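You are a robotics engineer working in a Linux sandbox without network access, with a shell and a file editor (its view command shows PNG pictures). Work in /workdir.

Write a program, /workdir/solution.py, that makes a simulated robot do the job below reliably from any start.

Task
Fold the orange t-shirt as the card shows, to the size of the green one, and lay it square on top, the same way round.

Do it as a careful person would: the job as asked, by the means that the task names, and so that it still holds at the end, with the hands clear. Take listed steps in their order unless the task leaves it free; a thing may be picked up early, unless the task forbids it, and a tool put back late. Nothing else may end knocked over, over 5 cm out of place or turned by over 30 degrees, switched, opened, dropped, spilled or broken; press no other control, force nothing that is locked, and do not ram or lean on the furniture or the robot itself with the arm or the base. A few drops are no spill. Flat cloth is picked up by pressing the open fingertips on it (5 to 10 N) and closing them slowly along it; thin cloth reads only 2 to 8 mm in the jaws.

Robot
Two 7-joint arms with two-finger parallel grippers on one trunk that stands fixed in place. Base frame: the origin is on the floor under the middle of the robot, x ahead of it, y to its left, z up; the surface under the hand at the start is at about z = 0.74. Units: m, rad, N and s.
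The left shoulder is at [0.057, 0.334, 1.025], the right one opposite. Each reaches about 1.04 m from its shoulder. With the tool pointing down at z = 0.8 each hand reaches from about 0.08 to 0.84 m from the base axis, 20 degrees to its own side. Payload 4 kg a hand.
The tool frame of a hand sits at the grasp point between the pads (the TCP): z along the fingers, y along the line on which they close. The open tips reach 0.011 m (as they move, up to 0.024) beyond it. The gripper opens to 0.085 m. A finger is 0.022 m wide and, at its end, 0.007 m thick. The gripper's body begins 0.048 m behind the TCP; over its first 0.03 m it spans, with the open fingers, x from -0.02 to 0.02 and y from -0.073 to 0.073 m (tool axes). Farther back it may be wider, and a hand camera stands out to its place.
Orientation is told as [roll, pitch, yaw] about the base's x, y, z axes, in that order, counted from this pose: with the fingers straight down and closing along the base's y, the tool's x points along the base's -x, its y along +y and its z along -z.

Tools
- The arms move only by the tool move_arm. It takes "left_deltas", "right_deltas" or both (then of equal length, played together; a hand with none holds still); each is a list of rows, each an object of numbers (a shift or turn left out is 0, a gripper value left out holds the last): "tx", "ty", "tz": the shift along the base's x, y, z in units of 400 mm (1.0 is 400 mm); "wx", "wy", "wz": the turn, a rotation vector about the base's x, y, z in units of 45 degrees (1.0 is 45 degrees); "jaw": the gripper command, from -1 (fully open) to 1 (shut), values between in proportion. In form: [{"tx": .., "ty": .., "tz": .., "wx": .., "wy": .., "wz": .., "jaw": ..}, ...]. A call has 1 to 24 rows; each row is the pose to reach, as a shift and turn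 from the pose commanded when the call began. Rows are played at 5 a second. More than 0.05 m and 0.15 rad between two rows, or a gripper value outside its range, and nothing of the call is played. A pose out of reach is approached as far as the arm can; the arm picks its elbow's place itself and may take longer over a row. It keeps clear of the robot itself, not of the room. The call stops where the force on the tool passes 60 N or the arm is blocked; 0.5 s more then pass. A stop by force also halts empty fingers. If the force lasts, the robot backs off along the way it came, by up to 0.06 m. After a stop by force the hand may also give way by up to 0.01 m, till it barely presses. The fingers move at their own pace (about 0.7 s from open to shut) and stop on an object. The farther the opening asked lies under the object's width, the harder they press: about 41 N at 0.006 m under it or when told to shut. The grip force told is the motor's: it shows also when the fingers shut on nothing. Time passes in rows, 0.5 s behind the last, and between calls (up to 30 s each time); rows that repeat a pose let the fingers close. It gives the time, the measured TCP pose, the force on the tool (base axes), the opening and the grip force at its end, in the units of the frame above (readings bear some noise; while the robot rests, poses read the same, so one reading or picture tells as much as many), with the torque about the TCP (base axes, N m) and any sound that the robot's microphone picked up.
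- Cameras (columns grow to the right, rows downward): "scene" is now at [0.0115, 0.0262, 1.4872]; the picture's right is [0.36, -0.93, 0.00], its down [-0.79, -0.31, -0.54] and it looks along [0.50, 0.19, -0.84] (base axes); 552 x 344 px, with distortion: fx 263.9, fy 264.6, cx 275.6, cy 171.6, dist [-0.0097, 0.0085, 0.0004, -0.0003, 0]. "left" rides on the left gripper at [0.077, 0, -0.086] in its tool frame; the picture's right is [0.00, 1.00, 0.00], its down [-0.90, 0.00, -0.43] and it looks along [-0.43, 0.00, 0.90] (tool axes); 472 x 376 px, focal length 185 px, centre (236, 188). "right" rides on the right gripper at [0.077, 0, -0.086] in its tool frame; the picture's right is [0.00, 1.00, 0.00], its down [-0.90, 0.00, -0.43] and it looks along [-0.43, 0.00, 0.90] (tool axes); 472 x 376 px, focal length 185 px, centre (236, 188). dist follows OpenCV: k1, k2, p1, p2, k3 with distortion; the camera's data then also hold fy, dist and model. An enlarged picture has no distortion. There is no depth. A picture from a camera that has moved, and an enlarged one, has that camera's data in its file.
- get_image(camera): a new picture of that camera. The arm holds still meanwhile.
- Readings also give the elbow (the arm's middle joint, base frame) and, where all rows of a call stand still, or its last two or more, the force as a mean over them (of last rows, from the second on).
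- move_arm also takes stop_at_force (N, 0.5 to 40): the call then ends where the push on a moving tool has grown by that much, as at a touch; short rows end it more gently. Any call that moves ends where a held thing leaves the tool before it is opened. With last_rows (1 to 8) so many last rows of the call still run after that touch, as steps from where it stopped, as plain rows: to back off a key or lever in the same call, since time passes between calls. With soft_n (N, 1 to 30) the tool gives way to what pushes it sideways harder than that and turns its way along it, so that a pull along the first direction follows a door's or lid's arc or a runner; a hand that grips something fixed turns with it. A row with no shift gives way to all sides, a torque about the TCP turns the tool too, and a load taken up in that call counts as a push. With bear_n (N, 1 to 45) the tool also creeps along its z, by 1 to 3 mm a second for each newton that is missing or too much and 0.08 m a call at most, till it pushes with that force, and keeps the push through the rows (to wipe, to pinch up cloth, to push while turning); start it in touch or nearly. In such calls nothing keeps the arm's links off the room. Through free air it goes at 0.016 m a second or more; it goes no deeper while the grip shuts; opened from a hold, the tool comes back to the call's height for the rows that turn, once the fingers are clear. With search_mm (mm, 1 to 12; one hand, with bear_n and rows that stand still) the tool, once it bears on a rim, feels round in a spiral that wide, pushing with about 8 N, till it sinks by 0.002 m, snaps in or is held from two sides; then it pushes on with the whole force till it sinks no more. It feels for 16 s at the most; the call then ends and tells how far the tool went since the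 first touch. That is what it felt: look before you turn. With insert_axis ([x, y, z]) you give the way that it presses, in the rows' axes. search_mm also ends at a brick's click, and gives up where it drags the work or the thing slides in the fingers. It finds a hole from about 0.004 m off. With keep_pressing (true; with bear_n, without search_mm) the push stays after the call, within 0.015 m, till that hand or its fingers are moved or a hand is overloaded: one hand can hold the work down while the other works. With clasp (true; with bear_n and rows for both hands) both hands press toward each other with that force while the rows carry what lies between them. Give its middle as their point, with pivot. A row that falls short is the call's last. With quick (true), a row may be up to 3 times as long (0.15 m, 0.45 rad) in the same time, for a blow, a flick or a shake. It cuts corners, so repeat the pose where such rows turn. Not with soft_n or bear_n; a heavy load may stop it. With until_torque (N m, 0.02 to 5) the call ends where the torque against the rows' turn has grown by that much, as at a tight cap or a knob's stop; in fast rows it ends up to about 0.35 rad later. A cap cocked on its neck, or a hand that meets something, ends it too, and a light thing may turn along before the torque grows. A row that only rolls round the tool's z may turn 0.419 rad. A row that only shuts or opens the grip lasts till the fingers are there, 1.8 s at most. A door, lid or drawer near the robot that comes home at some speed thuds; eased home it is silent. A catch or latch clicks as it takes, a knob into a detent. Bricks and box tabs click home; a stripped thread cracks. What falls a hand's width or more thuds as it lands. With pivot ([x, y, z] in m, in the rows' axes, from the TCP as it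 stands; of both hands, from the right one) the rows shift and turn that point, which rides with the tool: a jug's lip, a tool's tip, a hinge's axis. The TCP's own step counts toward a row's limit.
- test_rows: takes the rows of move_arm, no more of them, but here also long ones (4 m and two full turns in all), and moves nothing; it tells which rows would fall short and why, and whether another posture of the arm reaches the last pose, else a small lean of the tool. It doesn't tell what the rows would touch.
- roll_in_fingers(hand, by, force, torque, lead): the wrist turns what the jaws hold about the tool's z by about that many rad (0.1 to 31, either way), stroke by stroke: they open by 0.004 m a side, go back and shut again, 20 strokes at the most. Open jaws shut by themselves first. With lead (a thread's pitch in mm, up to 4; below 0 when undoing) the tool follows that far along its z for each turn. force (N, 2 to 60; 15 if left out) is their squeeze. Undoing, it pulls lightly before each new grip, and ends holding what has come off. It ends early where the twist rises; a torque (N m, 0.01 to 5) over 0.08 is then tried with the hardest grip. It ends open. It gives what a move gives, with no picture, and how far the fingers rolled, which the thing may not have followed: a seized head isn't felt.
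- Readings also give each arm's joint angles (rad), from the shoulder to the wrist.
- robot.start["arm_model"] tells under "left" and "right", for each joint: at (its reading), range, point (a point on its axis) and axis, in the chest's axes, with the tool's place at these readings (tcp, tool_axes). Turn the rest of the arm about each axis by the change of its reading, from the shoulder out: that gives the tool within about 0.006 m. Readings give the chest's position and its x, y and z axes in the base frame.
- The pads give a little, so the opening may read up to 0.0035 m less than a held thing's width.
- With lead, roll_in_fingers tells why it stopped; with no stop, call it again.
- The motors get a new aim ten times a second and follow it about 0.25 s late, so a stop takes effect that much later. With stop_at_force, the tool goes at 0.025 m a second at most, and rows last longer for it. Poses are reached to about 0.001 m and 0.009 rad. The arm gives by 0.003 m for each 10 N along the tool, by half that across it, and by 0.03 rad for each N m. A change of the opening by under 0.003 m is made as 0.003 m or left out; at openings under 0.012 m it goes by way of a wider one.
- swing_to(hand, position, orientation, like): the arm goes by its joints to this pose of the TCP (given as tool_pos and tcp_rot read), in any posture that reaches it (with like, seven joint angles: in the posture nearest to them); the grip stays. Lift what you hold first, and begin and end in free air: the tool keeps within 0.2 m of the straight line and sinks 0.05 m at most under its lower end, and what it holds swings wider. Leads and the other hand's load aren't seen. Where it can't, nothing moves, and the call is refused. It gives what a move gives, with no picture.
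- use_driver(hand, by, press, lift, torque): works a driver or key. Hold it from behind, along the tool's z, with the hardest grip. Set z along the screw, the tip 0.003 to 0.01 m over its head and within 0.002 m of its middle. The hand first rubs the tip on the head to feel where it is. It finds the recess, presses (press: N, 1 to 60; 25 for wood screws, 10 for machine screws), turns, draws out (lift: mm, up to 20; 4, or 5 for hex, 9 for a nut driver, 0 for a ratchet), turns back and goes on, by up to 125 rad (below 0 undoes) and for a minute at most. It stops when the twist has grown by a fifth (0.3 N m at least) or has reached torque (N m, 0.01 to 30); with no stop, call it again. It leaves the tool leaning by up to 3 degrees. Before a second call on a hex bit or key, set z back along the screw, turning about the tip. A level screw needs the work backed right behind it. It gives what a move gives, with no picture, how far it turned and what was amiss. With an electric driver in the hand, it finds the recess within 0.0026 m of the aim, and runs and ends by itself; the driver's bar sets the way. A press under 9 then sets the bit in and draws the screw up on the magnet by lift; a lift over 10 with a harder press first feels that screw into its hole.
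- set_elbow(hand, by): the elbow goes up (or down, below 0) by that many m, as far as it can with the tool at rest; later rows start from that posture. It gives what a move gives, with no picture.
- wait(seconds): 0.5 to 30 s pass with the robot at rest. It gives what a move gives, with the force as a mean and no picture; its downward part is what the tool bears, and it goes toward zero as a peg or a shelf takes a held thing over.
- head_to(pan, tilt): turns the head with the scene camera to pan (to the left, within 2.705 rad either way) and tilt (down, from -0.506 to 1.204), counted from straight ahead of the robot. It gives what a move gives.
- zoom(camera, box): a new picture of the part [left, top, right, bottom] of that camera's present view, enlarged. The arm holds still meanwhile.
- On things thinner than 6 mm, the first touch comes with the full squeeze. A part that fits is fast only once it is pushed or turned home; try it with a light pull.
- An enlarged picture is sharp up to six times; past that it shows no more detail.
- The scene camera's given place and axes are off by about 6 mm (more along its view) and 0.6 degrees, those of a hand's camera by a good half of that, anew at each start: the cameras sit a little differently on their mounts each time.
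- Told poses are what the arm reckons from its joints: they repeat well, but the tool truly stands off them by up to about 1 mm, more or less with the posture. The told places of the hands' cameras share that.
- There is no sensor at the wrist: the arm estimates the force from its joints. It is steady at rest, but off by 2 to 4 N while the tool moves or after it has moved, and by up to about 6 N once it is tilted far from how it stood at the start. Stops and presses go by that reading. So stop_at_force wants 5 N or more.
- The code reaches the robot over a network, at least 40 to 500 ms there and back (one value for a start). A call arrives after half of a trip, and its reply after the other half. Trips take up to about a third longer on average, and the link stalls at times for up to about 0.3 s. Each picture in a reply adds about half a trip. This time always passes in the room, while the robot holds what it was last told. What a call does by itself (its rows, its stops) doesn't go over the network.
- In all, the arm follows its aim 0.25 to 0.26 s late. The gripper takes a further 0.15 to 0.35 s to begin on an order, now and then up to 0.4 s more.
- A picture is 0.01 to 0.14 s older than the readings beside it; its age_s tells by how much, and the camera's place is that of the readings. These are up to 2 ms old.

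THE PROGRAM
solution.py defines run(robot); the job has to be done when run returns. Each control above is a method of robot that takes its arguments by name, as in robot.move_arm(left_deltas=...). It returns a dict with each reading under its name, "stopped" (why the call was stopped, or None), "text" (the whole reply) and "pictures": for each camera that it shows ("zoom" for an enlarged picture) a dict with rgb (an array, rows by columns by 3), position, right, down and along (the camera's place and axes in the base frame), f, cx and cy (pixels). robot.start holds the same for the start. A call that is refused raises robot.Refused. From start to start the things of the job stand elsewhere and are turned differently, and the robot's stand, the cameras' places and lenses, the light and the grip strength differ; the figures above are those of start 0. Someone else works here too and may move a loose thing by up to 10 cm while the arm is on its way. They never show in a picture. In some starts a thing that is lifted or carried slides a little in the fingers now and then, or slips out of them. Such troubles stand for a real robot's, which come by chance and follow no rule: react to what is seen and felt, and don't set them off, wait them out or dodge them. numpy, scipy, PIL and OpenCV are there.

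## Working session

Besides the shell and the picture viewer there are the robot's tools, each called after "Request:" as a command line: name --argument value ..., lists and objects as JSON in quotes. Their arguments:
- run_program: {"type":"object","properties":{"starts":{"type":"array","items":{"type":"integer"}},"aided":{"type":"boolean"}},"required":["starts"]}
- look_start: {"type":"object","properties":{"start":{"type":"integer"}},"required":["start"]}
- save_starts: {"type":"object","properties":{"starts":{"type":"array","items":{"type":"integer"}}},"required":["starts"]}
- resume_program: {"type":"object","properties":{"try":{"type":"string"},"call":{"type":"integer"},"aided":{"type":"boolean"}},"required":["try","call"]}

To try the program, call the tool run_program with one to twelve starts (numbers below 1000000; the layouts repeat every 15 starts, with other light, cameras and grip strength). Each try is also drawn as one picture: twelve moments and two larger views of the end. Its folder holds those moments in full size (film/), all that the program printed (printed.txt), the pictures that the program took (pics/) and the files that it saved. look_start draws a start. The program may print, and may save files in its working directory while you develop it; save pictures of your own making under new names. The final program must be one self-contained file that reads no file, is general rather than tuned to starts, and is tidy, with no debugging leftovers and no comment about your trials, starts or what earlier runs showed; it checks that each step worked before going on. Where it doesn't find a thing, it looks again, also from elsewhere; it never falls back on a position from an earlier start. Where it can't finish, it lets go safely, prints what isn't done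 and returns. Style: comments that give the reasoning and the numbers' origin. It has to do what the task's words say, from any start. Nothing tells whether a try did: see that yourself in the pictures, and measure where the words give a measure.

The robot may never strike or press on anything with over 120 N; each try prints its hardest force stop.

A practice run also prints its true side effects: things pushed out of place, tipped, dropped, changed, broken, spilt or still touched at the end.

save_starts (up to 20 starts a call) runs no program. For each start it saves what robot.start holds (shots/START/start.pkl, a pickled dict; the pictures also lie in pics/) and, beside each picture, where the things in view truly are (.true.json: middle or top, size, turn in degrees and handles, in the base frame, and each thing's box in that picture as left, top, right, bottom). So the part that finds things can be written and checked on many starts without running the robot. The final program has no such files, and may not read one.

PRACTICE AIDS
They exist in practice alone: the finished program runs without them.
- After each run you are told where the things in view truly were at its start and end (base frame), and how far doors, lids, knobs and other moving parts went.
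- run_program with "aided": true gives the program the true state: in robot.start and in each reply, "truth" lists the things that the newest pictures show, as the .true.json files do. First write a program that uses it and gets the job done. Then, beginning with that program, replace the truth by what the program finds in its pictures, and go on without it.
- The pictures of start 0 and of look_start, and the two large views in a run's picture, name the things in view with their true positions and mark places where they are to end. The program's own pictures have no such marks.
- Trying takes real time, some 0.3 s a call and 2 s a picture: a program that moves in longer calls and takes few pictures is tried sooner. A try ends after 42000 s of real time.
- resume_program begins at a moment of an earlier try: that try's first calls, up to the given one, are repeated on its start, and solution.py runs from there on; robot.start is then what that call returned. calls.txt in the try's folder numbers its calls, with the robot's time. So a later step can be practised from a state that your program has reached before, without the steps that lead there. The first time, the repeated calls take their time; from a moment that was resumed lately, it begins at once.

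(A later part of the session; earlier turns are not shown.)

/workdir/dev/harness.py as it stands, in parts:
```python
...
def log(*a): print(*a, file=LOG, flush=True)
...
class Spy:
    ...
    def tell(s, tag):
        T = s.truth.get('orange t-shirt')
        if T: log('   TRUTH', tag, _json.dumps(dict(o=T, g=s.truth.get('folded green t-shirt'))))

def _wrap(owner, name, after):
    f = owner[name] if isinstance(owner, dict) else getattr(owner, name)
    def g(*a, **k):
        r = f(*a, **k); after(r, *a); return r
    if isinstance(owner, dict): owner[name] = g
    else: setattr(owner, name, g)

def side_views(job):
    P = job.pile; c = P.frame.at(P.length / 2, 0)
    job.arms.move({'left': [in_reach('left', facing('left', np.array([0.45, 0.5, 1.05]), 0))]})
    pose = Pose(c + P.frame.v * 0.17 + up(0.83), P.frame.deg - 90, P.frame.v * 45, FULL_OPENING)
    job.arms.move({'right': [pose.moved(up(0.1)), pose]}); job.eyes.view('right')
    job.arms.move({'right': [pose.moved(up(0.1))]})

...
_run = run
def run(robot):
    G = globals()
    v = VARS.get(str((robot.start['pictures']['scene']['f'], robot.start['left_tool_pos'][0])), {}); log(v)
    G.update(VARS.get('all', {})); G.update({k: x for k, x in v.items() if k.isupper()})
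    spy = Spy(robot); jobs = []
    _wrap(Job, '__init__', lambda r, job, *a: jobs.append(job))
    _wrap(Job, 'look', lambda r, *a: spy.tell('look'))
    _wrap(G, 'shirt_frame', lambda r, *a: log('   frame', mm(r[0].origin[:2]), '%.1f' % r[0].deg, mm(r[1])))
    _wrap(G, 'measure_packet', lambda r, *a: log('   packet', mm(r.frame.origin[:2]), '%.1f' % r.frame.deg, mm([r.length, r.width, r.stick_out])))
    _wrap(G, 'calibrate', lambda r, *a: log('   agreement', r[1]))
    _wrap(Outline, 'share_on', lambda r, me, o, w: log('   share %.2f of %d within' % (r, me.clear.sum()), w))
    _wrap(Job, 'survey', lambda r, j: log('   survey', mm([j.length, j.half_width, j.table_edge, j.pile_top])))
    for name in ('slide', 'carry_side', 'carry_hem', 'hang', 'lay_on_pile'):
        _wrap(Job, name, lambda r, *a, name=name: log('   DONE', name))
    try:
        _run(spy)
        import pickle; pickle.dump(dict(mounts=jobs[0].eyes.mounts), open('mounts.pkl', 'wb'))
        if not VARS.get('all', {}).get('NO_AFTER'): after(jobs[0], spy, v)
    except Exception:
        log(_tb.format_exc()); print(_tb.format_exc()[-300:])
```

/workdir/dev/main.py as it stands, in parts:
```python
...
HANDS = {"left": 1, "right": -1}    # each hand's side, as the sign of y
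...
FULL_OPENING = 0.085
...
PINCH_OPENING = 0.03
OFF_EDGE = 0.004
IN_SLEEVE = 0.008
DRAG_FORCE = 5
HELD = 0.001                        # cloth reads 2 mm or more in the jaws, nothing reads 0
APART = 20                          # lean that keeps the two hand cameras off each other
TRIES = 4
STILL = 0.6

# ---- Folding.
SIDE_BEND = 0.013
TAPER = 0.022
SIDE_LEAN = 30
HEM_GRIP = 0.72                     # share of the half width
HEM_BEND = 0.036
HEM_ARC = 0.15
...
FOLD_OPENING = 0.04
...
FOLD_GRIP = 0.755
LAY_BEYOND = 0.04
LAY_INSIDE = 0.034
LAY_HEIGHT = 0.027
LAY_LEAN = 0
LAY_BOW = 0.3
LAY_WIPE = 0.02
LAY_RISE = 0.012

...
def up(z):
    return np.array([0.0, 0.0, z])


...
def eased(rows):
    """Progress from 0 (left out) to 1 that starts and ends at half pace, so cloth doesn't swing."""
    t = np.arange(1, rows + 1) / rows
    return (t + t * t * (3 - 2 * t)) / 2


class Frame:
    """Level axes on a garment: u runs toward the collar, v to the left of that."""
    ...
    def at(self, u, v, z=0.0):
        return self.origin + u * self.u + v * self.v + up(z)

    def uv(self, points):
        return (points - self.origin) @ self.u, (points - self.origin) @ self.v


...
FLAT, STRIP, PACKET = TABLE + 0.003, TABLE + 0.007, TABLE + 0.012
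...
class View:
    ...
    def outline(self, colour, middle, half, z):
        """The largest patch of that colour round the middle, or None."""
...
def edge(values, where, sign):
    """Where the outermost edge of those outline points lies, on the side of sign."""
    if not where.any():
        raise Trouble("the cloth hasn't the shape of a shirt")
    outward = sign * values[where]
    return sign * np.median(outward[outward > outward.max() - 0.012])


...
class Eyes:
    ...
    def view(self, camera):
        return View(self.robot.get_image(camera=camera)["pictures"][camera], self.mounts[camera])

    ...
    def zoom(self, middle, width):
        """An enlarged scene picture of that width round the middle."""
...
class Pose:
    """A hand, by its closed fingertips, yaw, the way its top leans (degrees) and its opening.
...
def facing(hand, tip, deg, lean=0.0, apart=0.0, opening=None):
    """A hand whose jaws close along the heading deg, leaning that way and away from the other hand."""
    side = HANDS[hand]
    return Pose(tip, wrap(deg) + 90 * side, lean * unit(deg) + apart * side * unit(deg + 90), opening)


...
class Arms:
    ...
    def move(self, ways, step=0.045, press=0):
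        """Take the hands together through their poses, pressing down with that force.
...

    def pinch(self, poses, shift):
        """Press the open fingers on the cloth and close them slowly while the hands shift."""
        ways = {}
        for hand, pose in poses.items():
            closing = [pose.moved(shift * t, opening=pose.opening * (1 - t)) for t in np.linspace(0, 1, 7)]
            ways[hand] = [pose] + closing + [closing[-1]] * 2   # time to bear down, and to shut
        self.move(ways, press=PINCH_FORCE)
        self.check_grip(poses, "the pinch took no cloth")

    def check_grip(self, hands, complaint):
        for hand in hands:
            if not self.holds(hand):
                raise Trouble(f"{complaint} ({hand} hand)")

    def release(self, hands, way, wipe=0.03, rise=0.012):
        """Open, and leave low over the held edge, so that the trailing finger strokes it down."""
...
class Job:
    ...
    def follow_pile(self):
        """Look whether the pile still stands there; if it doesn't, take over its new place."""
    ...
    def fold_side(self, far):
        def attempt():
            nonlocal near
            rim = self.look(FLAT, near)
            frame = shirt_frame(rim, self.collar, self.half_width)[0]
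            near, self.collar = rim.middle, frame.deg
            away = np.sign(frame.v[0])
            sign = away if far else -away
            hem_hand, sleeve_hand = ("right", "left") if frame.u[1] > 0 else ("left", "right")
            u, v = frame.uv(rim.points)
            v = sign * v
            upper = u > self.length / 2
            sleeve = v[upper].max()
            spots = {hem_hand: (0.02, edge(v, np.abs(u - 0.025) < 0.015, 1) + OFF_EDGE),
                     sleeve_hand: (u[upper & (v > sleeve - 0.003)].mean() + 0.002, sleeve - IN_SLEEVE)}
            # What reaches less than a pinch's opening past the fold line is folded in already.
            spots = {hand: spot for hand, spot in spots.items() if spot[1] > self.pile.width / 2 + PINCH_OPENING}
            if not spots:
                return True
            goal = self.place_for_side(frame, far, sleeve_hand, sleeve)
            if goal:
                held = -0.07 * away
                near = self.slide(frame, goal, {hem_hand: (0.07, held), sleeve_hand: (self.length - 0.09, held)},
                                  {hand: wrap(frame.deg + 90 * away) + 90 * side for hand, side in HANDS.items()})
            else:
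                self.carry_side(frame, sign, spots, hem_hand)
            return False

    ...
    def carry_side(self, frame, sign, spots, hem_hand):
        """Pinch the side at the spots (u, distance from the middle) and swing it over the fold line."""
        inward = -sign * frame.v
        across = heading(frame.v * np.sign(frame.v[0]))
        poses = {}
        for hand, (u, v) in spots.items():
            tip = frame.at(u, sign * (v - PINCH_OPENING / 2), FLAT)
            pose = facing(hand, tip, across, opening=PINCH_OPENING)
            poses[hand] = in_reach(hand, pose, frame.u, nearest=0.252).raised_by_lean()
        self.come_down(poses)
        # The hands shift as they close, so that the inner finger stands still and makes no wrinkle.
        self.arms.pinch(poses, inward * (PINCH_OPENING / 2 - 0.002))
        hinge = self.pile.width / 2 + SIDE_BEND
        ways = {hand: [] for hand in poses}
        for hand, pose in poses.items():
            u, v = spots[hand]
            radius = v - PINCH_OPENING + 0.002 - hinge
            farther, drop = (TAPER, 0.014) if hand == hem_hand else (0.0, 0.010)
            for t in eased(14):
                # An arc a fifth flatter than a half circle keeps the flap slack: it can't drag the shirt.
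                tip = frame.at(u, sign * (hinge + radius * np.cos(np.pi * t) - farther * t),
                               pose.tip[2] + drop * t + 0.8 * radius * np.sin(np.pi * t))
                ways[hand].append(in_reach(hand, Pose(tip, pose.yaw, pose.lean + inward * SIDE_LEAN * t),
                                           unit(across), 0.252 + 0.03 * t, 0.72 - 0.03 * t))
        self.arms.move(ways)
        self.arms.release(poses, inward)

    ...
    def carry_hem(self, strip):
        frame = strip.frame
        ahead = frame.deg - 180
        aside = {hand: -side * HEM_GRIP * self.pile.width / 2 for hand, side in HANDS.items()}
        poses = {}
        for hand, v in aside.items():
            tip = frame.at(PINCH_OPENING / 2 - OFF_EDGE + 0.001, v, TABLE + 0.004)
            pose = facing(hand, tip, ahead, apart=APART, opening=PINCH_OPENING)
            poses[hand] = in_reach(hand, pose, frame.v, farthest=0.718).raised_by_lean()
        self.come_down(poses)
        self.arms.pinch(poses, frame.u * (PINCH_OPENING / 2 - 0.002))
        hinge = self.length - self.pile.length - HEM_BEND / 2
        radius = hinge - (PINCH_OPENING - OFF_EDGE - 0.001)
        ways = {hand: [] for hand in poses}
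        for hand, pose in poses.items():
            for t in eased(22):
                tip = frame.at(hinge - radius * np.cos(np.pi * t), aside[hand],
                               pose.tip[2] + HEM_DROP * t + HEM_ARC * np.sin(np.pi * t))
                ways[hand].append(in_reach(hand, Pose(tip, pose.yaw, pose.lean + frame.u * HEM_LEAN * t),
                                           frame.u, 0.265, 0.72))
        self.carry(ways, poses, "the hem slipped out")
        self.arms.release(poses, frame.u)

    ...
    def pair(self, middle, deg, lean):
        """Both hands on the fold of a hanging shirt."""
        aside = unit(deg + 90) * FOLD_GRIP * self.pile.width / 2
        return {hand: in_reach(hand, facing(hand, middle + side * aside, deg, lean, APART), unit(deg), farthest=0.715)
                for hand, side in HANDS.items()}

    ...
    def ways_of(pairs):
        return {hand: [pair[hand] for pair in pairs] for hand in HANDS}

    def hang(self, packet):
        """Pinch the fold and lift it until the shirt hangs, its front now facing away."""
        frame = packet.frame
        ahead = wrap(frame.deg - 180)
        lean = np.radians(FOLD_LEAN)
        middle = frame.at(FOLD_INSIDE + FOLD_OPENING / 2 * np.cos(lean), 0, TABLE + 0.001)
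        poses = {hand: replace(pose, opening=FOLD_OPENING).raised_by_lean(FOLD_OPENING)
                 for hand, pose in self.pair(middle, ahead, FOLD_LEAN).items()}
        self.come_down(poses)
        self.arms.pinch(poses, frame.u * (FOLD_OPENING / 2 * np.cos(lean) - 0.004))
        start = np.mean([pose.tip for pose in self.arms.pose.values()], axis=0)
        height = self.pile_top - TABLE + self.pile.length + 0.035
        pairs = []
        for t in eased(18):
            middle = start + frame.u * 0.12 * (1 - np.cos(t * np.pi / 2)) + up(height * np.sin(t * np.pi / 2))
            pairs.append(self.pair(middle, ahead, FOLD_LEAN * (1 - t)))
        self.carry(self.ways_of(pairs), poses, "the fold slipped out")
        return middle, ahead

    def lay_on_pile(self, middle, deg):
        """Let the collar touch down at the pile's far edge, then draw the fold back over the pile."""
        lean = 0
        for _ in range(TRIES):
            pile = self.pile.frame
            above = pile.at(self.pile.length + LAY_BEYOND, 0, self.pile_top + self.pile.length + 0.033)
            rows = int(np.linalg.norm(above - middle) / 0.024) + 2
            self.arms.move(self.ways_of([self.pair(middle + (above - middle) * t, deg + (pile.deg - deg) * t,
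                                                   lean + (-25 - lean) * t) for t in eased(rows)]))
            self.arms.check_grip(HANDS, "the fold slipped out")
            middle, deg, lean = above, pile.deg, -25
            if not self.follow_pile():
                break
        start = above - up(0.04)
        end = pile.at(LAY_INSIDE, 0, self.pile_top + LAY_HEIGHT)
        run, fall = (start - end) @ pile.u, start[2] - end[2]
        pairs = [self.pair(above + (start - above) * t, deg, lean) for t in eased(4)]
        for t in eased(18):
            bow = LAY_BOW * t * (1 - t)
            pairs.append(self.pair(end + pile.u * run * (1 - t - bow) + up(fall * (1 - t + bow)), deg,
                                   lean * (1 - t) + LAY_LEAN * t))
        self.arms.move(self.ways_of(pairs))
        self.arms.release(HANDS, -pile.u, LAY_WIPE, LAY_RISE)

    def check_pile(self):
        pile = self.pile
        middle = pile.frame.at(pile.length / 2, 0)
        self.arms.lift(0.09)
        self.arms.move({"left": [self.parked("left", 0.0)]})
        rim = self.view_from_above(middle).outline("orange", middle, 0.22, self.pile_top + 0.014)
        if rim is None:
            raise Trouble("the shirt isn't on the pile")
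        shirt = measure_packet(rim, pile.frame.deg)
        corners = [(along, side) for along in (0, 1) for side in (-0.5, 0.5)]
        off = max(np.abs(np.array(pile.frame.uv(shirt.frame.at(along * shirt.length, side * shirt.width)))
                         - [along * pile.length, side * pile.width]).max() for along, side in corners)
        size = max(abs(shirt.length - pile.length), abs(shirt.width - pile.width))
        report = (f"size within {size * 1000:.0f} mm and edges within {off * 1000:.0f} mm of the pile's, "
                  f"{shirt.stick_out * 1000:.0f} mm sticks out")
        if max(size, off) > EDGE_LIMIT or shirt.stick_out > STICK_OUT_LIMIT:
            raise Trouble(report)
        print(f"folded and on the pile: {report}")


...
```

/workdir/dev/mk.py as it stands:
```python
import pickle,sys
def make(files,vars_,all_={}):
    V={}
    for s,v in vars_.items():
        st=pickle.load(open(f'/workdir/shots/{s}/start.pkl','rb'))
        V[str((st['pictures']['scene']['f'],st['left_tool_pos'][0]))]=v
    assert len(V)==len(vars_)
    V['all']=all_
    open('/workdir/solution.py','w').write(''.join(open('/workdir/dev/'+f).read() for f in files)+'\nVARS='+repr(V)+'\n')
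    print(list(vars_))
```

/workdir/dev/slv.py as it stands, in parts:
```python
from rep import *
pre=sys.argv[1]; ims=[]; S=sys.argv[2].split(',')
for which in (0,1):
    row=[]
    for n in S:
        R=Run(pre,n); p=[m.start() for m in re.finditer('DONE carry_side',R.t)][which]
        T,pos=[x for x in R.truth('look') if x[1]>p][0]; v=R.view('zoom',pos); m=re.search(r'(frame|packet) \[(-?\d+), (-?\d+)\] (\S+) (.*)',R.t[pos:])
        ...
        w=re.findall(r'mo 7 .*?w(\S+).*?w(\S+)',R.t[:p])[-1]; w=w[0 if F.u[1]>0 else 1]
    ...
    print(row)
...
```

View /tmp/a.png

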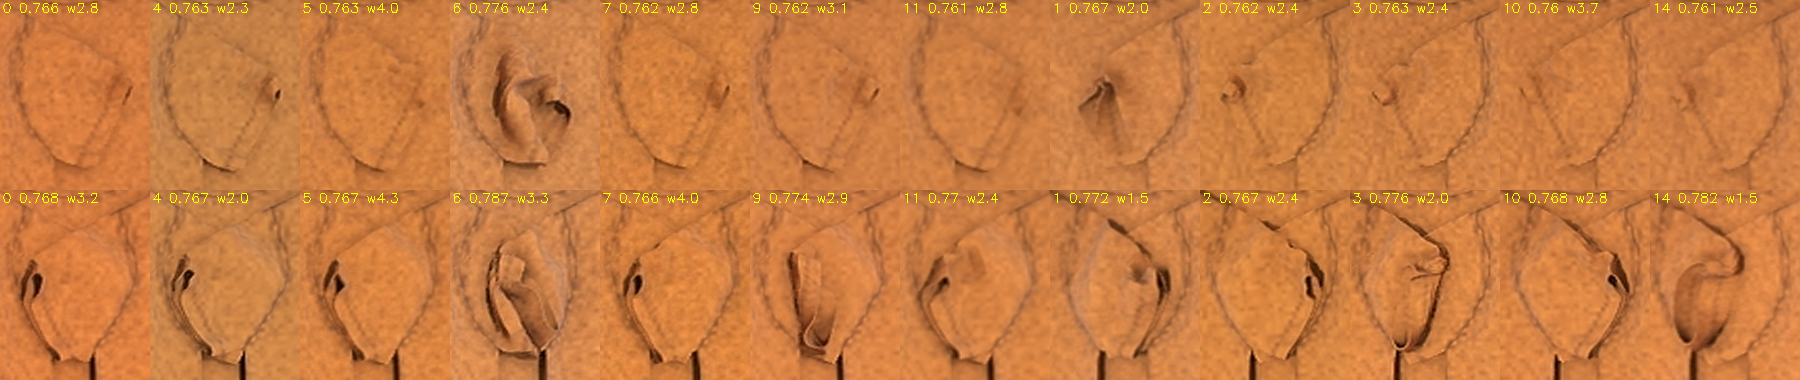

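```bash
cd /workdir/dev; cp main.py main_009.py; python - <<'E'
t=open('main.py').read()
def rep(a,b,n=1):
    global t
    assert t.count(a)==n,(a,t.count(a)); t=t.replace(a,b)
rep("IN_SLEEVE = 0.008\n","IN_SLEEVE = 0.008\nSLEEVE_OPENING = 0.03\nSLEEVE_UP = 0.002\n")
rep("SIDE_BEND = 0.013\nTAPER = 0.022","SIDE_BEND = 0.009\nTAPER = 0.026")
rep("HEM_BEND = 0.036","HEM_BEND = 0.030")
rep("LAY_WIPE = 0.02\nLAY_RISE = 0.012","LAY_WIPE = 0.035\nLAY_RISE = 0.004\nSKEW = 1.5")
rep("LAY_INSIDE = 0.034","LAY_INSIDE = 0.038")
rep("STILL = 0.6","STILL = 0.7")
rep('''    def pinch(self, poses, shift):
        """Press the open fingers on the cloth and close them slowly while the hands shift."""
        ways = {}
        for hand, pose in poses.items():
''','''    def pinch(self, poses, inward):
        """Press the open fingers on the cloth's edge and close them slowly.

        The hands shift inward meanwhile, so that the inner finger stands still and makes no wrinkle.
        """
        ways = {}
        for hand, pose in poses.items():
            shift = inward * (pose.opening / 2 - 0.003)     # less half the thickness of the bite
''')
rep("""        # The hands shift as they close, so that the inner finger stands still and makes no wrinkle.
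        self.arms.pinch(poses, inward * (PINCH_OPENING / 2 - 0.002))""","        self.arms.pinch(poses, inward)")
rep("self.arms.pinch(poses, frame.u * (PINCH_OPENING / 2 - 0.002))","self.arms.pinch(poses, frame.u)")
rep("self.arms.pinch(poses, frame.u * (FOLD_OPENING / 2 * np.cos(lean) - 0.004))","self.arms.pinch(poses, frame.u)")
rep(".mean() + 0.002, sleeve - IN_SLEEVE)}",".mean() + SLEEVE_UP, sleeve - IN_SLEEVE)}")
rep("""            tip = frame.at(u, sign * (v - PINCH_OPENING / 2), FLAT)
            pose = facing(hand, tip, across, opening=PINCH_OPENING)
""","""            opening = PINCH_OPENING if hand == hem_hand else SLEEVE_OPENING
            pose = facing(hand, frame.at(u, sign * (v - opening / 2), FLAT), across, opening=opening)
""")
rep("radius = v - PINCH_OPENING + 0.002 - hinge","radius = v - pose.opening + 0.003 - hinge")
i=t.index("    def lay_on_pile("); j=t.index("    def check_pile(")
t=t[:i]+'''    def lay_on_pile(self, middle, deg):
        """Let the collar touch down at the pile's far edge, then draw the fold back over the pile.

        A fold that sits a little askew in the fingers puts the collar off to one side. That shows
        while the hands still hold, so they take the shirt up again and lay it turned the other way.
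        """
        lean = turn = 0
        for tries_left in range(TRIES, -1, -1):
            line = Frame(self.pile.frame.at(LAY_INSIDE, 0), self.pile.frame.deg + turn)
            run = self.pile.length + LAY_BEYOND - LAY_INSIDE
            above = line.at(run, 0, self.pile_top + self.pile.length + 0.033)
            rows = int(np.linalg.norm(above - middle) / 0.024) + 2
            self.arms.move(self.ways_of([self.pair(middle + (above - middle) * t, deg + (line.deg - deg) * t,
                                                   lean + (-25 - lean) * t) for t in eased(rows)]))
            self.arms.check_grip(HANDS, "the fold slipped out")
            middle, deg, lean = above, line.deg, -25
            if self.follow_pile() and tries_left:
                continue
            low = self.pile_top + LAY_HEIGHT
            fall = above[2] - 0.04 - low
            pairs = [self.pair(above - up(0.04 * t), deg, lean) for t in eased(4)]
            for t in eased(18):
                bow = LAY_BOW * t * (1 - t)
                pairs.append(self.pair(line.at(run * (1 - t - bow), 0, low + fall * (1 - t + bow)), deg,
                                       lean * (1 - t) + LAY_LEAN * t))
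            self.arms.move(self.ways_of(pairs))
            skew = self.skew_on_pile()
            if abs(skew) < SKEW or tries_left <= 2:
                break
            turn -= skew
            self.arms.move(self.ways_of(pairs[-2::-1]))
        self.arms.release(HANDS, -line.u, LAY_WIPE, LAY_RISE)

    def skew_on_pile(self):
        """The angle by which the held shirt's collar half is off the pile's middle line."""
        pile = self.pile.frame
        reach = 0.75 * self.pile.length
        sides = []
        for hand, side in HANDS.items():    # each hand's camera sees its own side
            rim = self.eyes.view(hand).outline("orange", pile.at(reach / 2, 0), 0.2, self.pile_top + 0.014)
            if rim is None:
                return 0.0
            u, v = pile.uv(rim.points[rim.clear])
            beside = (np.abs(u - reach) < 0.025) & (side * v > self.pile.width / 4)
            if not beside.any():
                return 0.0
            sides.append(edge(v, beside, side))
        return np.degrees(np.arctan2(np.mean(sides), reach - LAY_INSIDE))

'''+t[j:]
open('main.py','w').write(t)

t=open('harness.py').read()
rep("    try:\n        _run(spy)","""    _wrap(Job, 'hang', lambda r, j, *a: j.eyes.zoom(r[0] - up(0.11), 0.45))
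    _wrap(Job, 'skew_on_pile', lambda r, j: (log('   skew %.1f' % r), spy.tell('laid')))
    _wrap(Job, 'survey', lambda r, j: __import__('pickle').dump(dict(mounts=j.eyes.mounts), open('mounts.pkl', 'wb')))
    try:
        _run(spy)""")
rep("        import pickle; pickle.dump(dict(mounts=jobs[0].eyes.mounts), open('mounts.pkl', 'wb'))\n","")
rep("print(_tb.format_exc()[-300:])","print(_tb.format_exc()[-80:])")
rep("""    pose = Pose(c + P.frame.v * 0.17 + up(0.83), P.frame.deg - 90, P.frame.v * 45, FULL_OPENING)
""","""    pose = Pose(c + P.frame.v * 0.17 + up(0.825), P.frame.deg - 90, P.frame.v * (45 if c[1] < -0.235 or c[0] < 0.45 else 35), FULL_OPENING)
""")
open('harness.py','w').write(t)
from mk import make
S1=dict(SLEEVE_OPENING=0.04,IN_SLEEVE=-0.003,SLEEVE_UP=0.002); S2=dict(SLEEVE_UP=0.012); S3=dict(SLEEVE_OPENING=0.04,IN_SLEEVE=-0.002,SLEEVE_UP=0.010)
W2=dict(LAY_WIPE=0.05,LAY_RISE=0.002); W3=dict(LAY_WIPE=0.05,LAY_RISE=-0.004); G=dict(FOLD_GRIP=0.83); F=dict(SKEW=0)
make(['main.py','harness.py'],{
0:{**S1,**W2,**F},
4:{**S2,**W3,**G},
5:{**S3,**G},
6:{**S3,**W3},
7:{**S1,**G,**W2},
9:{**S2,**F},
11:{**S2,**W2},
1:{**S1,**W3},
2:{**S2,**W2},
3:{**S3,**G,**W2},
10:{**S3},
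14:{**S1,**G},
})
E
cd ..; python dev/fake2.py /workdir/solution.py 0 3 10| cut -c1-200; grep -E "skew|Trace" /tmp/log.txt
```

```text
[0, 4, 5, 6, 7, 9, 11, 1, 2, 3, 10, 14]
folded and on the pile: size within 0 mm and edges within 5 mm of the pile's, 1 mm sticks out
0 calls 108 t 177 pinches 4 cpu 6
folded and on the pile: size within 1 mm and edges within 5 mm of the pile's, 1 mm sticks out
3 calls 98 t 152 pinches 4 cpu 5
folded and on the pile: size within 2 mm and edges within 5 mm of the pile's, 1 mm sticks out
10 calls 98 t 152 pinches 4 cpu 5
   skew 0.0
```

Request:
run_program --starts '[0,4,5,6,7,9,11,1,2,3,10,14]' --aided true

```text
start 0: the program ran to its end; ended at 243 s after 111 calls; force stops 0; side effects: none; picture: runs/010_start0/film.png
truly, at the start (base frame, m): orange t-shirt middle [0.53, 0.116, 0.742], its own corners (two of the hem, then the upper outer ends) [[0.715, -0.101, 0.742], [0.383, -0.129, 0.742], [0.268, 0.209, 0.743], [0.771, 0.252, 0.743]], the middle of its top edge [0.512, 0.318, 0.742], 100% lying open; folded green t-shirt middle [0.492, -0.331, 0.78], turned -72.0 degrees; folded blue t-shirt middle [0.49, -0.325, 0.759], turned -75.0 degrees; pile board middle [0.489, -0.329, 0.744], turned -74.0 degrees; folding card middle [0.787, -0.369, 0.873], turned -86.0 degrees
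truly, at the end (base frame, m): orange t-shirt middle [0.48, -0.333, 0.803], its own corners (two of the hem, then the upper outer ends) [[0.564, -0.265, 0.802], [0.583, -0.346, 0.802], [0.516, -0.273, 0.811], [0.536, -0.363, 0.808]], the middle of its top edge [0.586, -0.295, 0.794], 27% lying open; folded green t-shirt middle [0.492, -0.331, 0.78], turned -72.0 degrees; folded blue t-shirt middle [0.49, -0.325, 0.759], turned -75.0 degrees; pile board middle [0.489, -0.329, 0.744], turned -74.0 degrees; folding card middle [0.787, -0.369, 0.873], turned -86.0 degrees
folded and on the pile: size within 13 mm and edges within 9 mm of the pile's, 7 mm sticks out

start 4: the program ran to its end; ended at 200 s after 109 calls; force stops 0; side effects: none; picture: runs/010_start4/film.png
truly, at the start (base frame, m): orange t-shirt middle [0.53, 0.166, 0.742], its own corners (two of the hem, then the upper outer ends) [[0.712, -0.054, 0.742], [0.379, -0.077, 0.742], [0.27, 0.263, 0.743], [0.774, 0.298, 0.743]], the middle of its top edge [0.516, 0.368, 0.742], 100% lying open; folded green t-shirt middle [0.415, -0.25, 0.78], turned -112.0 degrees; folded blue t-shirt middle [0.414, -0.242, 0.759], turned -115.0 degrees; pile board middle [0.414, -0.246, 0.744], turned -113.0 degrees
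truly, at the end (base frame, m): orange t-shirt middle [0.399, -0.243, 0.804], its own corners (two of the hem, then the upper outer ends) [[0.508, -0.25, 0.795], [0.478, -0.326, 0.801], [0.43, -0.233, 0.801], [0.418, -0.283, 0.807]], the middle of its top edge [0.497, -0.289, 0.795], 27% lying open; folded green t-shirt middle [0.415, -0.25, 0.78], turned -112.0 degrees; folded blue t-shirt middle [0.413, -0.242, 0.759], turned -115.0 degrees; pile board middle [0.414, -0.246, 0.744], turned -113.0 degrees; folding card middle [0.778, -0.317, 0.873], turned -82.0 degrees
trying again: the pinch took no cloth (left hand)
folded and on the pile: size within 11 mm and edges within 13 mm of the pile's, 8 mm sticks out

start 5: the program ran to its end; ended at 215 s after 99 calls; force stops 0; side effects: none; picture: runs/010_start5/film.png
truly, at the start (base frame, m): orange t-shirt middle [0.53, 0.116, 0.742], its own corners (two of the hem, then the upper outer ends) [[0.697, -0.115, 0.742], [0.364, -0.116, 0.742], [0.277, 0.23, 0.743], [0.782, 0.232, 0.743]], the middle of its top edge [0.529, 0.319, 0.742], 100% lying open; folded green t-shirt middle [0.417, -0.373, 0.78], turned -101.0 degrees; folded blue t-shirt middle [0.415, -0.373, 0.759], turned -104.0 degrees; pile board middle [0.414, -0.369, 0.744], turned -102.0 degrees
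truly, at the end (base frame, m): orange t-shirt middle [0.407, -0.37, 0.805], its own corners (two of the hem, then the upper outer ends) [[0.51, -0.354, 0.797], [0.484, -0.433, 0.795], [0.457, -0.331, 0.805], [0.426, -0.42, 0.802]], the middle of its top edge [0.517, -0.39, 0.792], 26% lying open; folded green t-shirt middle [0.417, -0.373, 0.78], turned -101.0 degrees; folded blue t-shirt middle [0.415, -0.373, 0.759], turned -104.0 degrees; pile board middle [0.414, -0.369, 0.744], turned -102.0 degrees; folding card middle [0.831, -0.363, 0.873], turned -92.0 degrees
folded and on the pile: size within 11 mm and edges within 9 mm of the pile's, 7 mm sticks out

start 6: the program ran to its end; ended at 184 s after 108 calls; force stops 0; side effects: none; picture: runs/010_start6/film.png
truly, at the start (base frame, m): orange t-shirt middle [0.529, 0.216, 0.742], its own corners (two of the hem, then the upper outer ends) [[0.717, 0.001, 0.742], [0.386, -0.03, 0.742], [0.267, 0.306, 0.743], [0.77, 0.354, 0.743]], the middle of its top edge [0.51, 0.418, 0.742], 100% lying open; folded green t-shirt middle [0.382, -0.214, 0.78], turned -93.0 degrees; folded blue t-shirt middle [0.38, -0.214, 0.759], turned -95.0 degrees; pile board middle [0.379, -0.211, 0.744], turned -94.0 degrees
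truly, at the end (base frame, m): orange t-shirt middle [0.362, -0.214, 0.803], its own corners (two of the hem, then the upper outer ends) [[0.48, -0.172, 0.8], [0.467, -0.255, 0.796], [0.404, -0.17, 0.811], [0.4, -0.267, 0.8]], the middle of its top edge [0.469, -0.23, 0.796], 27% lying open; folded green t-shirt middle [0.382, -0.214, 0.78], turned -93.0 degrees; folded blue t-shirt middle [0.38, -0.214, 0.759], turned -95.0 degrees; pile board middle [0.379, -0.211, 0.744], turned -94.0 degrees
not done: laying it square and neat (size within 14 mm and edges within 18 mm of the pile's, 6 mm sticks out)

start 7: the program ran to its end; ended at 210 s after 111 calls; force stops 0; side effects: none; picture: runs/010_start7/film.png
truly, at the start (base frame, m): orange t-shirt middle [0.53, 0.116, 0.742], its own corners (two of the hem, then the upper outer ends) [[0.697, -0.116, 0.742], [0.364, -0.116, 0.742], [0.278, 0.231, 0.743], [0.782, 0.231, 0.743]], the middle of its top edge [0.53, 0.319, 0.742], 100% lying open; folded green t-shirt middle [0.478, -0.302, 0.78], turned -96.0 degrees; folded blue t-shirt middle [0.477, -0.304, 0.759], turned -99.0 degrees; pile board middle [0.476, -0.298, 0.744], turned -97.0 degrees; folding card middle [0.779, -0.354, 0.873], turned -91.0 degrees
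truly, at the end (base frame, m): orange t-shirt middle [0.467, -0.301, 0.803], its own corners (two of the hem, then the upper outer ends) [[0.58, -0.259, 0.795], [0.562, -0.357, 0.797], [0.507, -0.252, 0.804], [0.499, -0.348, 0.8]], the middle of its top edge [0.582, -0.314, 0.793], 27% lying open; folded green t-shirt middle [0.478, -0.302, 0.78], turned -96.0 degrees; folded blue t-shirt middle [0.477, -0.304, 0.759], turned -99.0 degrees; pile board middle [0.476, -0.298, 0.744], turned -97.0 degrees; folding card middle [0.779, -0.354, 0.873], turned -91.0 degrees
folded and on the pile: size within 15 mm and edges within 9 mm of the pile's, 5 mm sticks out

start 9: the program ran to its end; ended at 203 s after 111 calls; force stops 0; side effects: none; picture: runs/010_start9/film.png
truly, at the start (base frame, m): orange t-shirt middle [0.529, 0.116, 0.742], its own corners (two of the hem, then the upper outer ends) [[0.717, -0.099, 0.742], [0.386, -0.13, 0.742], [0.267, 0.207, 0.743], [0.77, 0.254, 0.743]], the middle of its top edge [0.51, 0.318, 0.742], 100% lying open; folded green t-shirt middle [0.463, -0.295, 0.78], turned -93.0 degrees; folded blue t-shirt middle [0.461, -0.296, 0.759], turned -96.0 degrees; pile board middle [0.46, -0.292, 0.744], turned -95.0 degrees
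truly, at the end (base frame, m): orange t-shirt middle [0.445, -0.296, 0.804], its own corners (two of the hem, then the upper outer ends) [[0.559, -0.266, 0.8], [0.551, -0.339, 0.795], [0.469, -0.261, 0.812], [0.469, -0.361, 0.8]], the middle of its top edge [0.557, -0.296, 0.8], 25% lying open; folded green t-shirt middle [0.462, -0.295, 0.78], turned -93.0 degrees; folded blue t-shirt middle [0.461, -0.296, 0.759], turned -96.0 degrees; pile board middle [0.46, -0.292, 0.744], turned -95.0 degrees; folding card middle [0.796, -0.352, 0.873], turned -92.0 degrees
folded and on the pile: size within 7 mm and edges within 8 mm of the pile's, 8 mm sticks out

start 11: the program ran to its end; ended at 213 s after 111 calls; force stops 0; side effects: none; picture: runs/010_start11/film.png
truly, at the start (base frame, m): orange t-shirt middle [0.53, 0.166, 0.742], its own corners (two of the hem, then the upper outer ends) [[0.694, -0.068, 0.742], [0.361, -0.064, 0.742], [0.279, 0.284, 0.743], [0.784, 0.278, 0.743]], the middle of its top edge [0.532, 0.369, 0.742], 100% lying open; folded green t-shirt middle [0.44, -0.262, 0.78], turned -96.0 degrees; folded blue t-shirt middle [0.439, -0.264, 0.759], turned -99.0 degrees; pile board middle [0.438, -0.258, 0.744], turned -98.0 degrees
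truly, at the end (base frame, m): orange t-shirt middle [0.434, -0.259, 0.804], its own corners (two of the hem, then the upper outer ends) [[0.539, -0.225, 0.797], [0.523, -0.304, 0.795], [0.476, -0.232, 0.806], [0.471, -0.32, 0.804]], the middle of its top edge [0.55, -0.271, 0.792], 26% lying open; folded green t-shirt middle [0.44, -0.262, 0.78], turned -96.0 degrees; folded blue t-shirt middle [0.439, -0.264, 0.759], turned -99.0 degrees; pile board middle [0.438, -0.258, 0.744], turned -98.0 degrees; folding card middle [0.754, -0.308, 0.873], turned -90.0 degrees
folded and on the pile: size within 12 mm and edges within 11 mm of the pile's, 9 mm sticks out

start 1: the program ran to its end; ended at 240 s after 110 calls; force stops 0; side effects: none; picture: runs/010_start1/film.png
truly, at the start (base frame, m): orange t-shirt middle [0.53, 0.153, 0.742], its own corners (two of the hem, then the upper outer ends) [[0.381, 0.397, 0.742], [0.713, 0.372, 0.742], [0.772, 0.02, 0.743], [0.269, 0.058, 0.743]], the middle of its top edge [0.514, -0.048, 0.742], 100% lying open; folded green t-shirt middle [0.415, -0.273, 0.78], turned -106.0 degrees; folded blue t-shirt middle [0.413, -0.269, 0.759], turned -109.0 degrees; pile board middle [0.413, -0.269, 0.744], turned -107.0 degrees
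truly, at the end (base frame, m): orange t-shirt middle [0.406, -0.265, 0.803], its own corners (two of the hem, then the upper outer ends) [[0.511, -0.257, 0.806], [0.49, -0.344, 0.799], [0.448, -0.217, 0.803], [0.426, -0.314, 0.807]], the middle of its top edge [0.517, -0.288, 0.797], 28% lying open; folded green t-shirt middle [0.415, -0.273, 0.78], turned -106.0 degrees; folded blue t-shirt middle [0.413, -0.269, 0.759], turned -109.0 degrees; pile board middle [0.413, -0.269, 0.744], turned -107.0 degrees; folding card middle [0.743, -0.307, 0.873], turned -91.0 degrees
not done: laying it square and neat (size within 13 mm and edges within 19 mm of the pile's, 7 mm sticks out)
opped or 'out of reach'}")
<run_path>.Trouble: a move ended early: out of reach

start 2: the program ran to its end; ended at 193 s after 115 calls; force stops 0; side effects: none; picture: runs/010_start2/film.png
truly, at the start (base frame, m): orange t-shirt middle [0.58, 0.203, 0.742], its own corners (two of the hem, then the upper outer ends) [[0.408, 0.431, 0.742], [0.74, 0.44, 0.742], [0.836, 0.096, 0.743], [0.331, 0.082, 0.743]], the middle of its top edge [0.586, 0.001, 0.742], 100% lying open; folded green t-shirt middle [0.486, -0.223, 0.78], turned -106.0 degrees; folded blue t-shirt middle [0.484, -0.22, 0.759], turned -109.0 degrees; pile board middle [0.484, -0.22, 0.744], turned -107.0 degrees
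truly, at the end (base frame, m): orange t-shirt middle [0.473, -0.219, 0.803], its own corners (two of the hem, then the upper outer ends) [[0.571, -0.209, 0.806], [0.547, -0.304, 0.794], [0.497, -0.205, 0.807], [0.492, -0.276, 0.806]], the middle of its top edge [0.591, -0.23, 0.8], 28% lying open; folded green t-shirt middle [0.486, -0.223, 0.78], turned -106.0 degrees; folded blue t-shirt middle [0.484, -0.22, 0.759], turned -109.0 degrees; pile board middle [0.484, -0.22, 0.744], turned -107.0 degrees; folding card middle [0.86, -0.255, 0.873], turned -94.0 degrees
trying again: the pinch took no cloth (right hand)
folded and on the pile: size within 15 mm and edges within 13 mm of the pile's, 9 mm sticks out

start 3: the program ran to its end; ended at 191 s after 99 calls; force stops 0; side effects: none; picture: runs/010_start3/film.png
truly, at the start (base frame, m): orange t-shirt middle [0.529, 0.103, 0.742], its own corners (two of the hem, then the upper outer ends) [[0.388, 0.351, 0.742], [0.719, 0.317, 0.742], [0.769, -0.037, 0.743], [0.267, 0.015, 0.743]], the middle of its top edge [0.509, -0.098, 0.742], 100% lying open; folded green t-shirt middle [0.474, -0.307, 0.78], turned -63.0 degrees; folded blue t-shirt middle [0.47, -0.308, 0.759], turned -66.0 degrees; pile board middle [0.47, -0.306, 0.744], turned -64.0 degrees
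truly, at the end (base frame, m): orange t-shirt middle [0.463, -0.312, 0.804], its own corners (two of the hem, then the upper outer ends) [[0.535, -0.229, 0.806], [0.564, -0.298, 0.802], [0.47, -0.257, 0.801], [0.526, -0.323, 0.817]], the middle of its top edge [0.568, -0.272, 0.794], 26% lying open; folded green t-shirt middle [0.474, -0.307, 0.78], turned -63.0 degrees; folded blue t-shirt middle [0.47, -0.308, 0.759], turned -66.0 degrees; pile board middle [0.47, -0.306, 0.744], turned -64.0 degrees
folded and on the pile: size within 10 mm and edges within 10 mm of the pile's, 6 mm sticks out

start 10: the program ran to its end; ended at 233 s after 106 calls; force stops 0; side effects: none; picture: runs/010_start10/film.png
truly, at the start (base frame, m): orange t-shirt middle [0.529, 0.103, 0.742], its own corners (two of the hem, then the upper outer ends) [[0.385, 0.35, 0.742], [0.716, 0.319, 0.742], [0.77, -0.034, 0.743], [0.268, 0.012, 0.743]], the middle of its top edge [0.511, -0.098, 0.742], 100% lying open
truly, at the end (base frame, m): orange t-shirt middle [0.459, -0.362, 0.804], its own corners (two of the hem, then the upper outer ends) [[0.568, -0.39, 0.796], [0.526, -0.442, 0.808], [0.509, -0.326, 0.806], [0.469, -0.424, 0.812]], the middle of its top edge [0.561, -0.409, 0.799], 26% lying open; folded green t-shirt middle [0.471, -0.37, 0.78], turned -118.0 degrees; folded blue t-shirt middle [0.469, -0.361, 0.759], turned -121.0 degrees; pile board middle [0.47, -0.366, 0.744], turned -119.0 degrees; folding card middle [0.827, -0.374, 0.873], turned -84.0 degrees
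folded and on the pile: size within 14 mm and edges within 10 mm of the pile's, 10 mm sticks out

start 14: the program ran to its end; ended at 195 s after 108 calls; force stops 0; side effects: none; picture: runs/010_start14/film.png
truly, at the start (base frame, m): orange t-shirt middle [0.53, 0.103, 0.742], its own corners (two of the hem, then the upper outer ends) [[0.383, 0.348, 0.742], [0.715, 0.321, 0.742], [0.772, -0.032, 0.743], [0.269, 0.01, 0.743]], the middle of its top edge [0.513, -0.098, 0.742], 100% lying open; folded green t-shirt middle [0.41, -0.3, 0.78], turned -72.0 degrees; folded blue t-shirt middle [0.408, -0.294, 0.759], turned -74.0 degrees; pile board middle [0.407, -0.298, 0.744], turned -73.0 degrees
truly, at the end (base frame, m): orange t-shirt middle [0.394, -0.304, 0.805], its own corners (two of the hem, then the upper outer ends) [[0.479, -0.228, 0.794], [0.497, -0.31, 0.796], [0.414, -0.247, 0.801], [0.458, -0.329, 0.811]], the middle of its top edge [0.501, -0.273, 0.792], 27% lying open; folded green t-shirt middle [0.41, -0.3, 0.78], turned -72.0 degrees; folded blue t-shirt middle [0.408, -0.294, 0.759], turned -74.0 degrees; pile board middle [0.407, -0.298, 0.744], turned -73.0 degrees
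not done: laying it square and neat (size within 8 mm and edges within 11 mm of the pile's, 10 mm sticks out)
```

```bash
cd /workdir/dev; S=0,7,1,14,4,9,11,2,5,6,3,10; python slv.py 010 $S; cp /tmp/a.png /tmp/slv.png; python rep.py 010 $S | sed "s/'SLEEVE_OPENING': 0.04, 'IN_SLEEVE': //; s/LAY_//g"; for s in ${S//,/ }; do echo -n "$s: "; grep -h "skew" ../runs/010_start$s/log.txt | tr -d '\n'; echo; done; grep -h "!!" ../runs/010_*/log.txt | cut -c1-260 | head -3
```

```text
[('0', 0.76, '3.8'), ('7', 0.76, '3.6'), ('1', 0.762, '4.1'), ('14', 0.761, '2.7'), ('4', 0.778, '2.3'), ('9', 0.774, '1.7'), ('11', 0.774, '2.0'), ('2', 0.764, '2.8'), ('5', 0.762, '3.6'), ('6', 0.761, '2.9'), ('3', 0.761, '4.1'), ('10', 0.761, '4.0')]
[('0', 0.764, '3.5'), ('7', 0.762, '4.4'), ('1', 0.774, '3.2'), ('14', 0.764, '4.0'), ('4', 0.777, '2.9'), ('9', 0.769, '1.9'), ('11', 0.769, '4.0'), ('2', 0.776, '1.6'), ('5', 0.766, '3.6'), ('6', 0.764, '4.8'), ('3', 0.765, '3.7'), ('10', 0.764, '4.3')]
0 top 0.824 neck [101, 5] hem [[89, 41], [82, -42]] | u [-120, 111] v [-96, 106] LW [233, 187] ang -0.2 {-0.003, 'SLEEVE_UP': 0.002, 'WIPE': 0.05, 'RISE': 0.002, 'SKEW': 0}
7 top 0.822 neck [105, -1] hem [[97, 53], [89, -46]] | u [-117, 117] v [-100, 104] LW [232, 195] ang 0.2 {-0.003, 'SLEEVE_UP': 0.002, 'FOLD_GRIP': 0.83, 'WIPE': 0.05, 'RISE': 0.002}
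1 top 0.821 neck [102, 14] hem [[88, 42], [92, -48]] | u [-116, 115] v [-100, 105] LW [230, 191] ang -3.0 {-0.003, 'SLEEVE_UP': 0.002, 'WIPE': 0.05, 'RISE': -0.004}
14 top 0.827 neck [95, -2] hem [[88, 47], [80, -36]] | u [-121, 106] v [-99, 104] LW [225, 185] ang -0.4 {-0.003, 'SLEEVE_UP': 0.002, 'FOLD_GRIP': 0.83}
4 top 0.826 neck [91, -5] hem [[86, 35], [87, -47]] | u [-126, 110] v [-101, 102] LW [233, 191] ang -0.3 {'SLEEVE_UP': 0.012, 'WIPE': 0.05, 'RISE': -0.004, 'FOLD_GRIP': 0.83}
9 top 0.825 neck [95, 4] hem [[95, 34], [91, -39]] | u [-119, 111] v [-95, 96] LW [227, 177] ang 1.1 {'SLEEVE_UP': 0.012, 'SKEW': 0}
11 top 0.83 neck [110, 3] hem [[95, 47], [87, -33]] | u [-113, 118] v [-89, 100] LW [232, 175] ang 0.8 {'SLEEVE_UP': 0.012, 'WIPE': 0.05, 'RISE': 0.002}
2 top 0.822 neck [103, 22] hem [[78, 37], [81, -61]] | u [-119, 116] v [-105, 103] LW [232, 194] ang -1.6 {'SLEEVE_UP': 0.012, 'WIPE': 0.05, 'RISE': 0.002}
5 top 0.833 neck [101, 2] hem [[88, 36], [77, -46]] | u [-115, 115] v [-97, 103] LW [232, 187] ang 0.9 {-0.002, 'SLEEVE_UP': 0.01, 'FOLD_GRIP': 0.83}
6 top 0.823 neck [88, -11] hem [[96, 47], [87, -36]] | u [-128, 108] v [-106, 99] LW [229, 194] ang -2.3 {-0.002, 'SLEEVE_UP': 0.01, 'WIPE': 0.05, 'RISE': -0.004}
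3 top 0.825 neck [100, -11] hem [[90, 42], [84, -33]] | u [-116, 113] v [-96, 97] LW [228, 184] ang -1.0 {-0.002, 'SLEEVE_UP': 0.01, 'FOLD_GRIP': 0.83, 'WIPE': 0.05, 'RISE': 0.002}
10 top 0.826 neck [98, 8] hem [[95, 28], [82, -38]] | u [-120, 116] v [-95, 100] LW [234, 179] ang -0.2 {-0.002, 'SLEEVE_UP': 0.01}
0:    skew -0.5   skew 2.0   skew 0.6
7:    skew 1.6   skew -2.2   skew -0.6
1:    skew 2.0   skew -0.2
14:    skew 2.4   skew -0.3
4:    skew -0.8
9:    skew -2.4   skew -0.8   skew 0.5
11:    skew -3.8   skew 1.6   skew 1.2
2:    skew 4.6   skew -1.4
5:    skew -0.4
6:    skew 1.8   skew -0.0
3:    skew -1.2
10:    skew 5.1   skew -0.6
[106] 235.4 5616s mo  l [449, 500, 1050] w29.9 F0 e1.41 q7 1.7 r [448, -183, 969] w85.2 F1 e1.26 q7 0.1 !! ['right hand out of reach, approached as far as the arm can: row 8 (row 8: joint 1, 6 at its end (1 is at the shoulder); short by 0.025 m and 0.087 rad)'
[107] 236.5 5619s mo  l [449, 500, 1050] w29.9 F0 e1.41 q7 1.7 r [448, -183, 968] w85.2 F0 e1.26 q7 0.1 !! ['right hand out of reach, approached as far as the arm can: row 1 (row 1: joint 1, 6 at its end (1 is at the shoulder); short by 0.03 m and 0.105 rad)']
[108] 237.6 5623s mo  l [449, 500, 1050] w29.9 F0 e1.41 q7 1.7 r [448, -183, 968] w85.2 F0 e1.26 q7 0.1 !! ['right hand out of reach, approached as far as the arm can: row 1 (row 1: joint 1, 6 at its end (1 is at the shoulder); short by 0.03 m and 0.105 rad)']
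```

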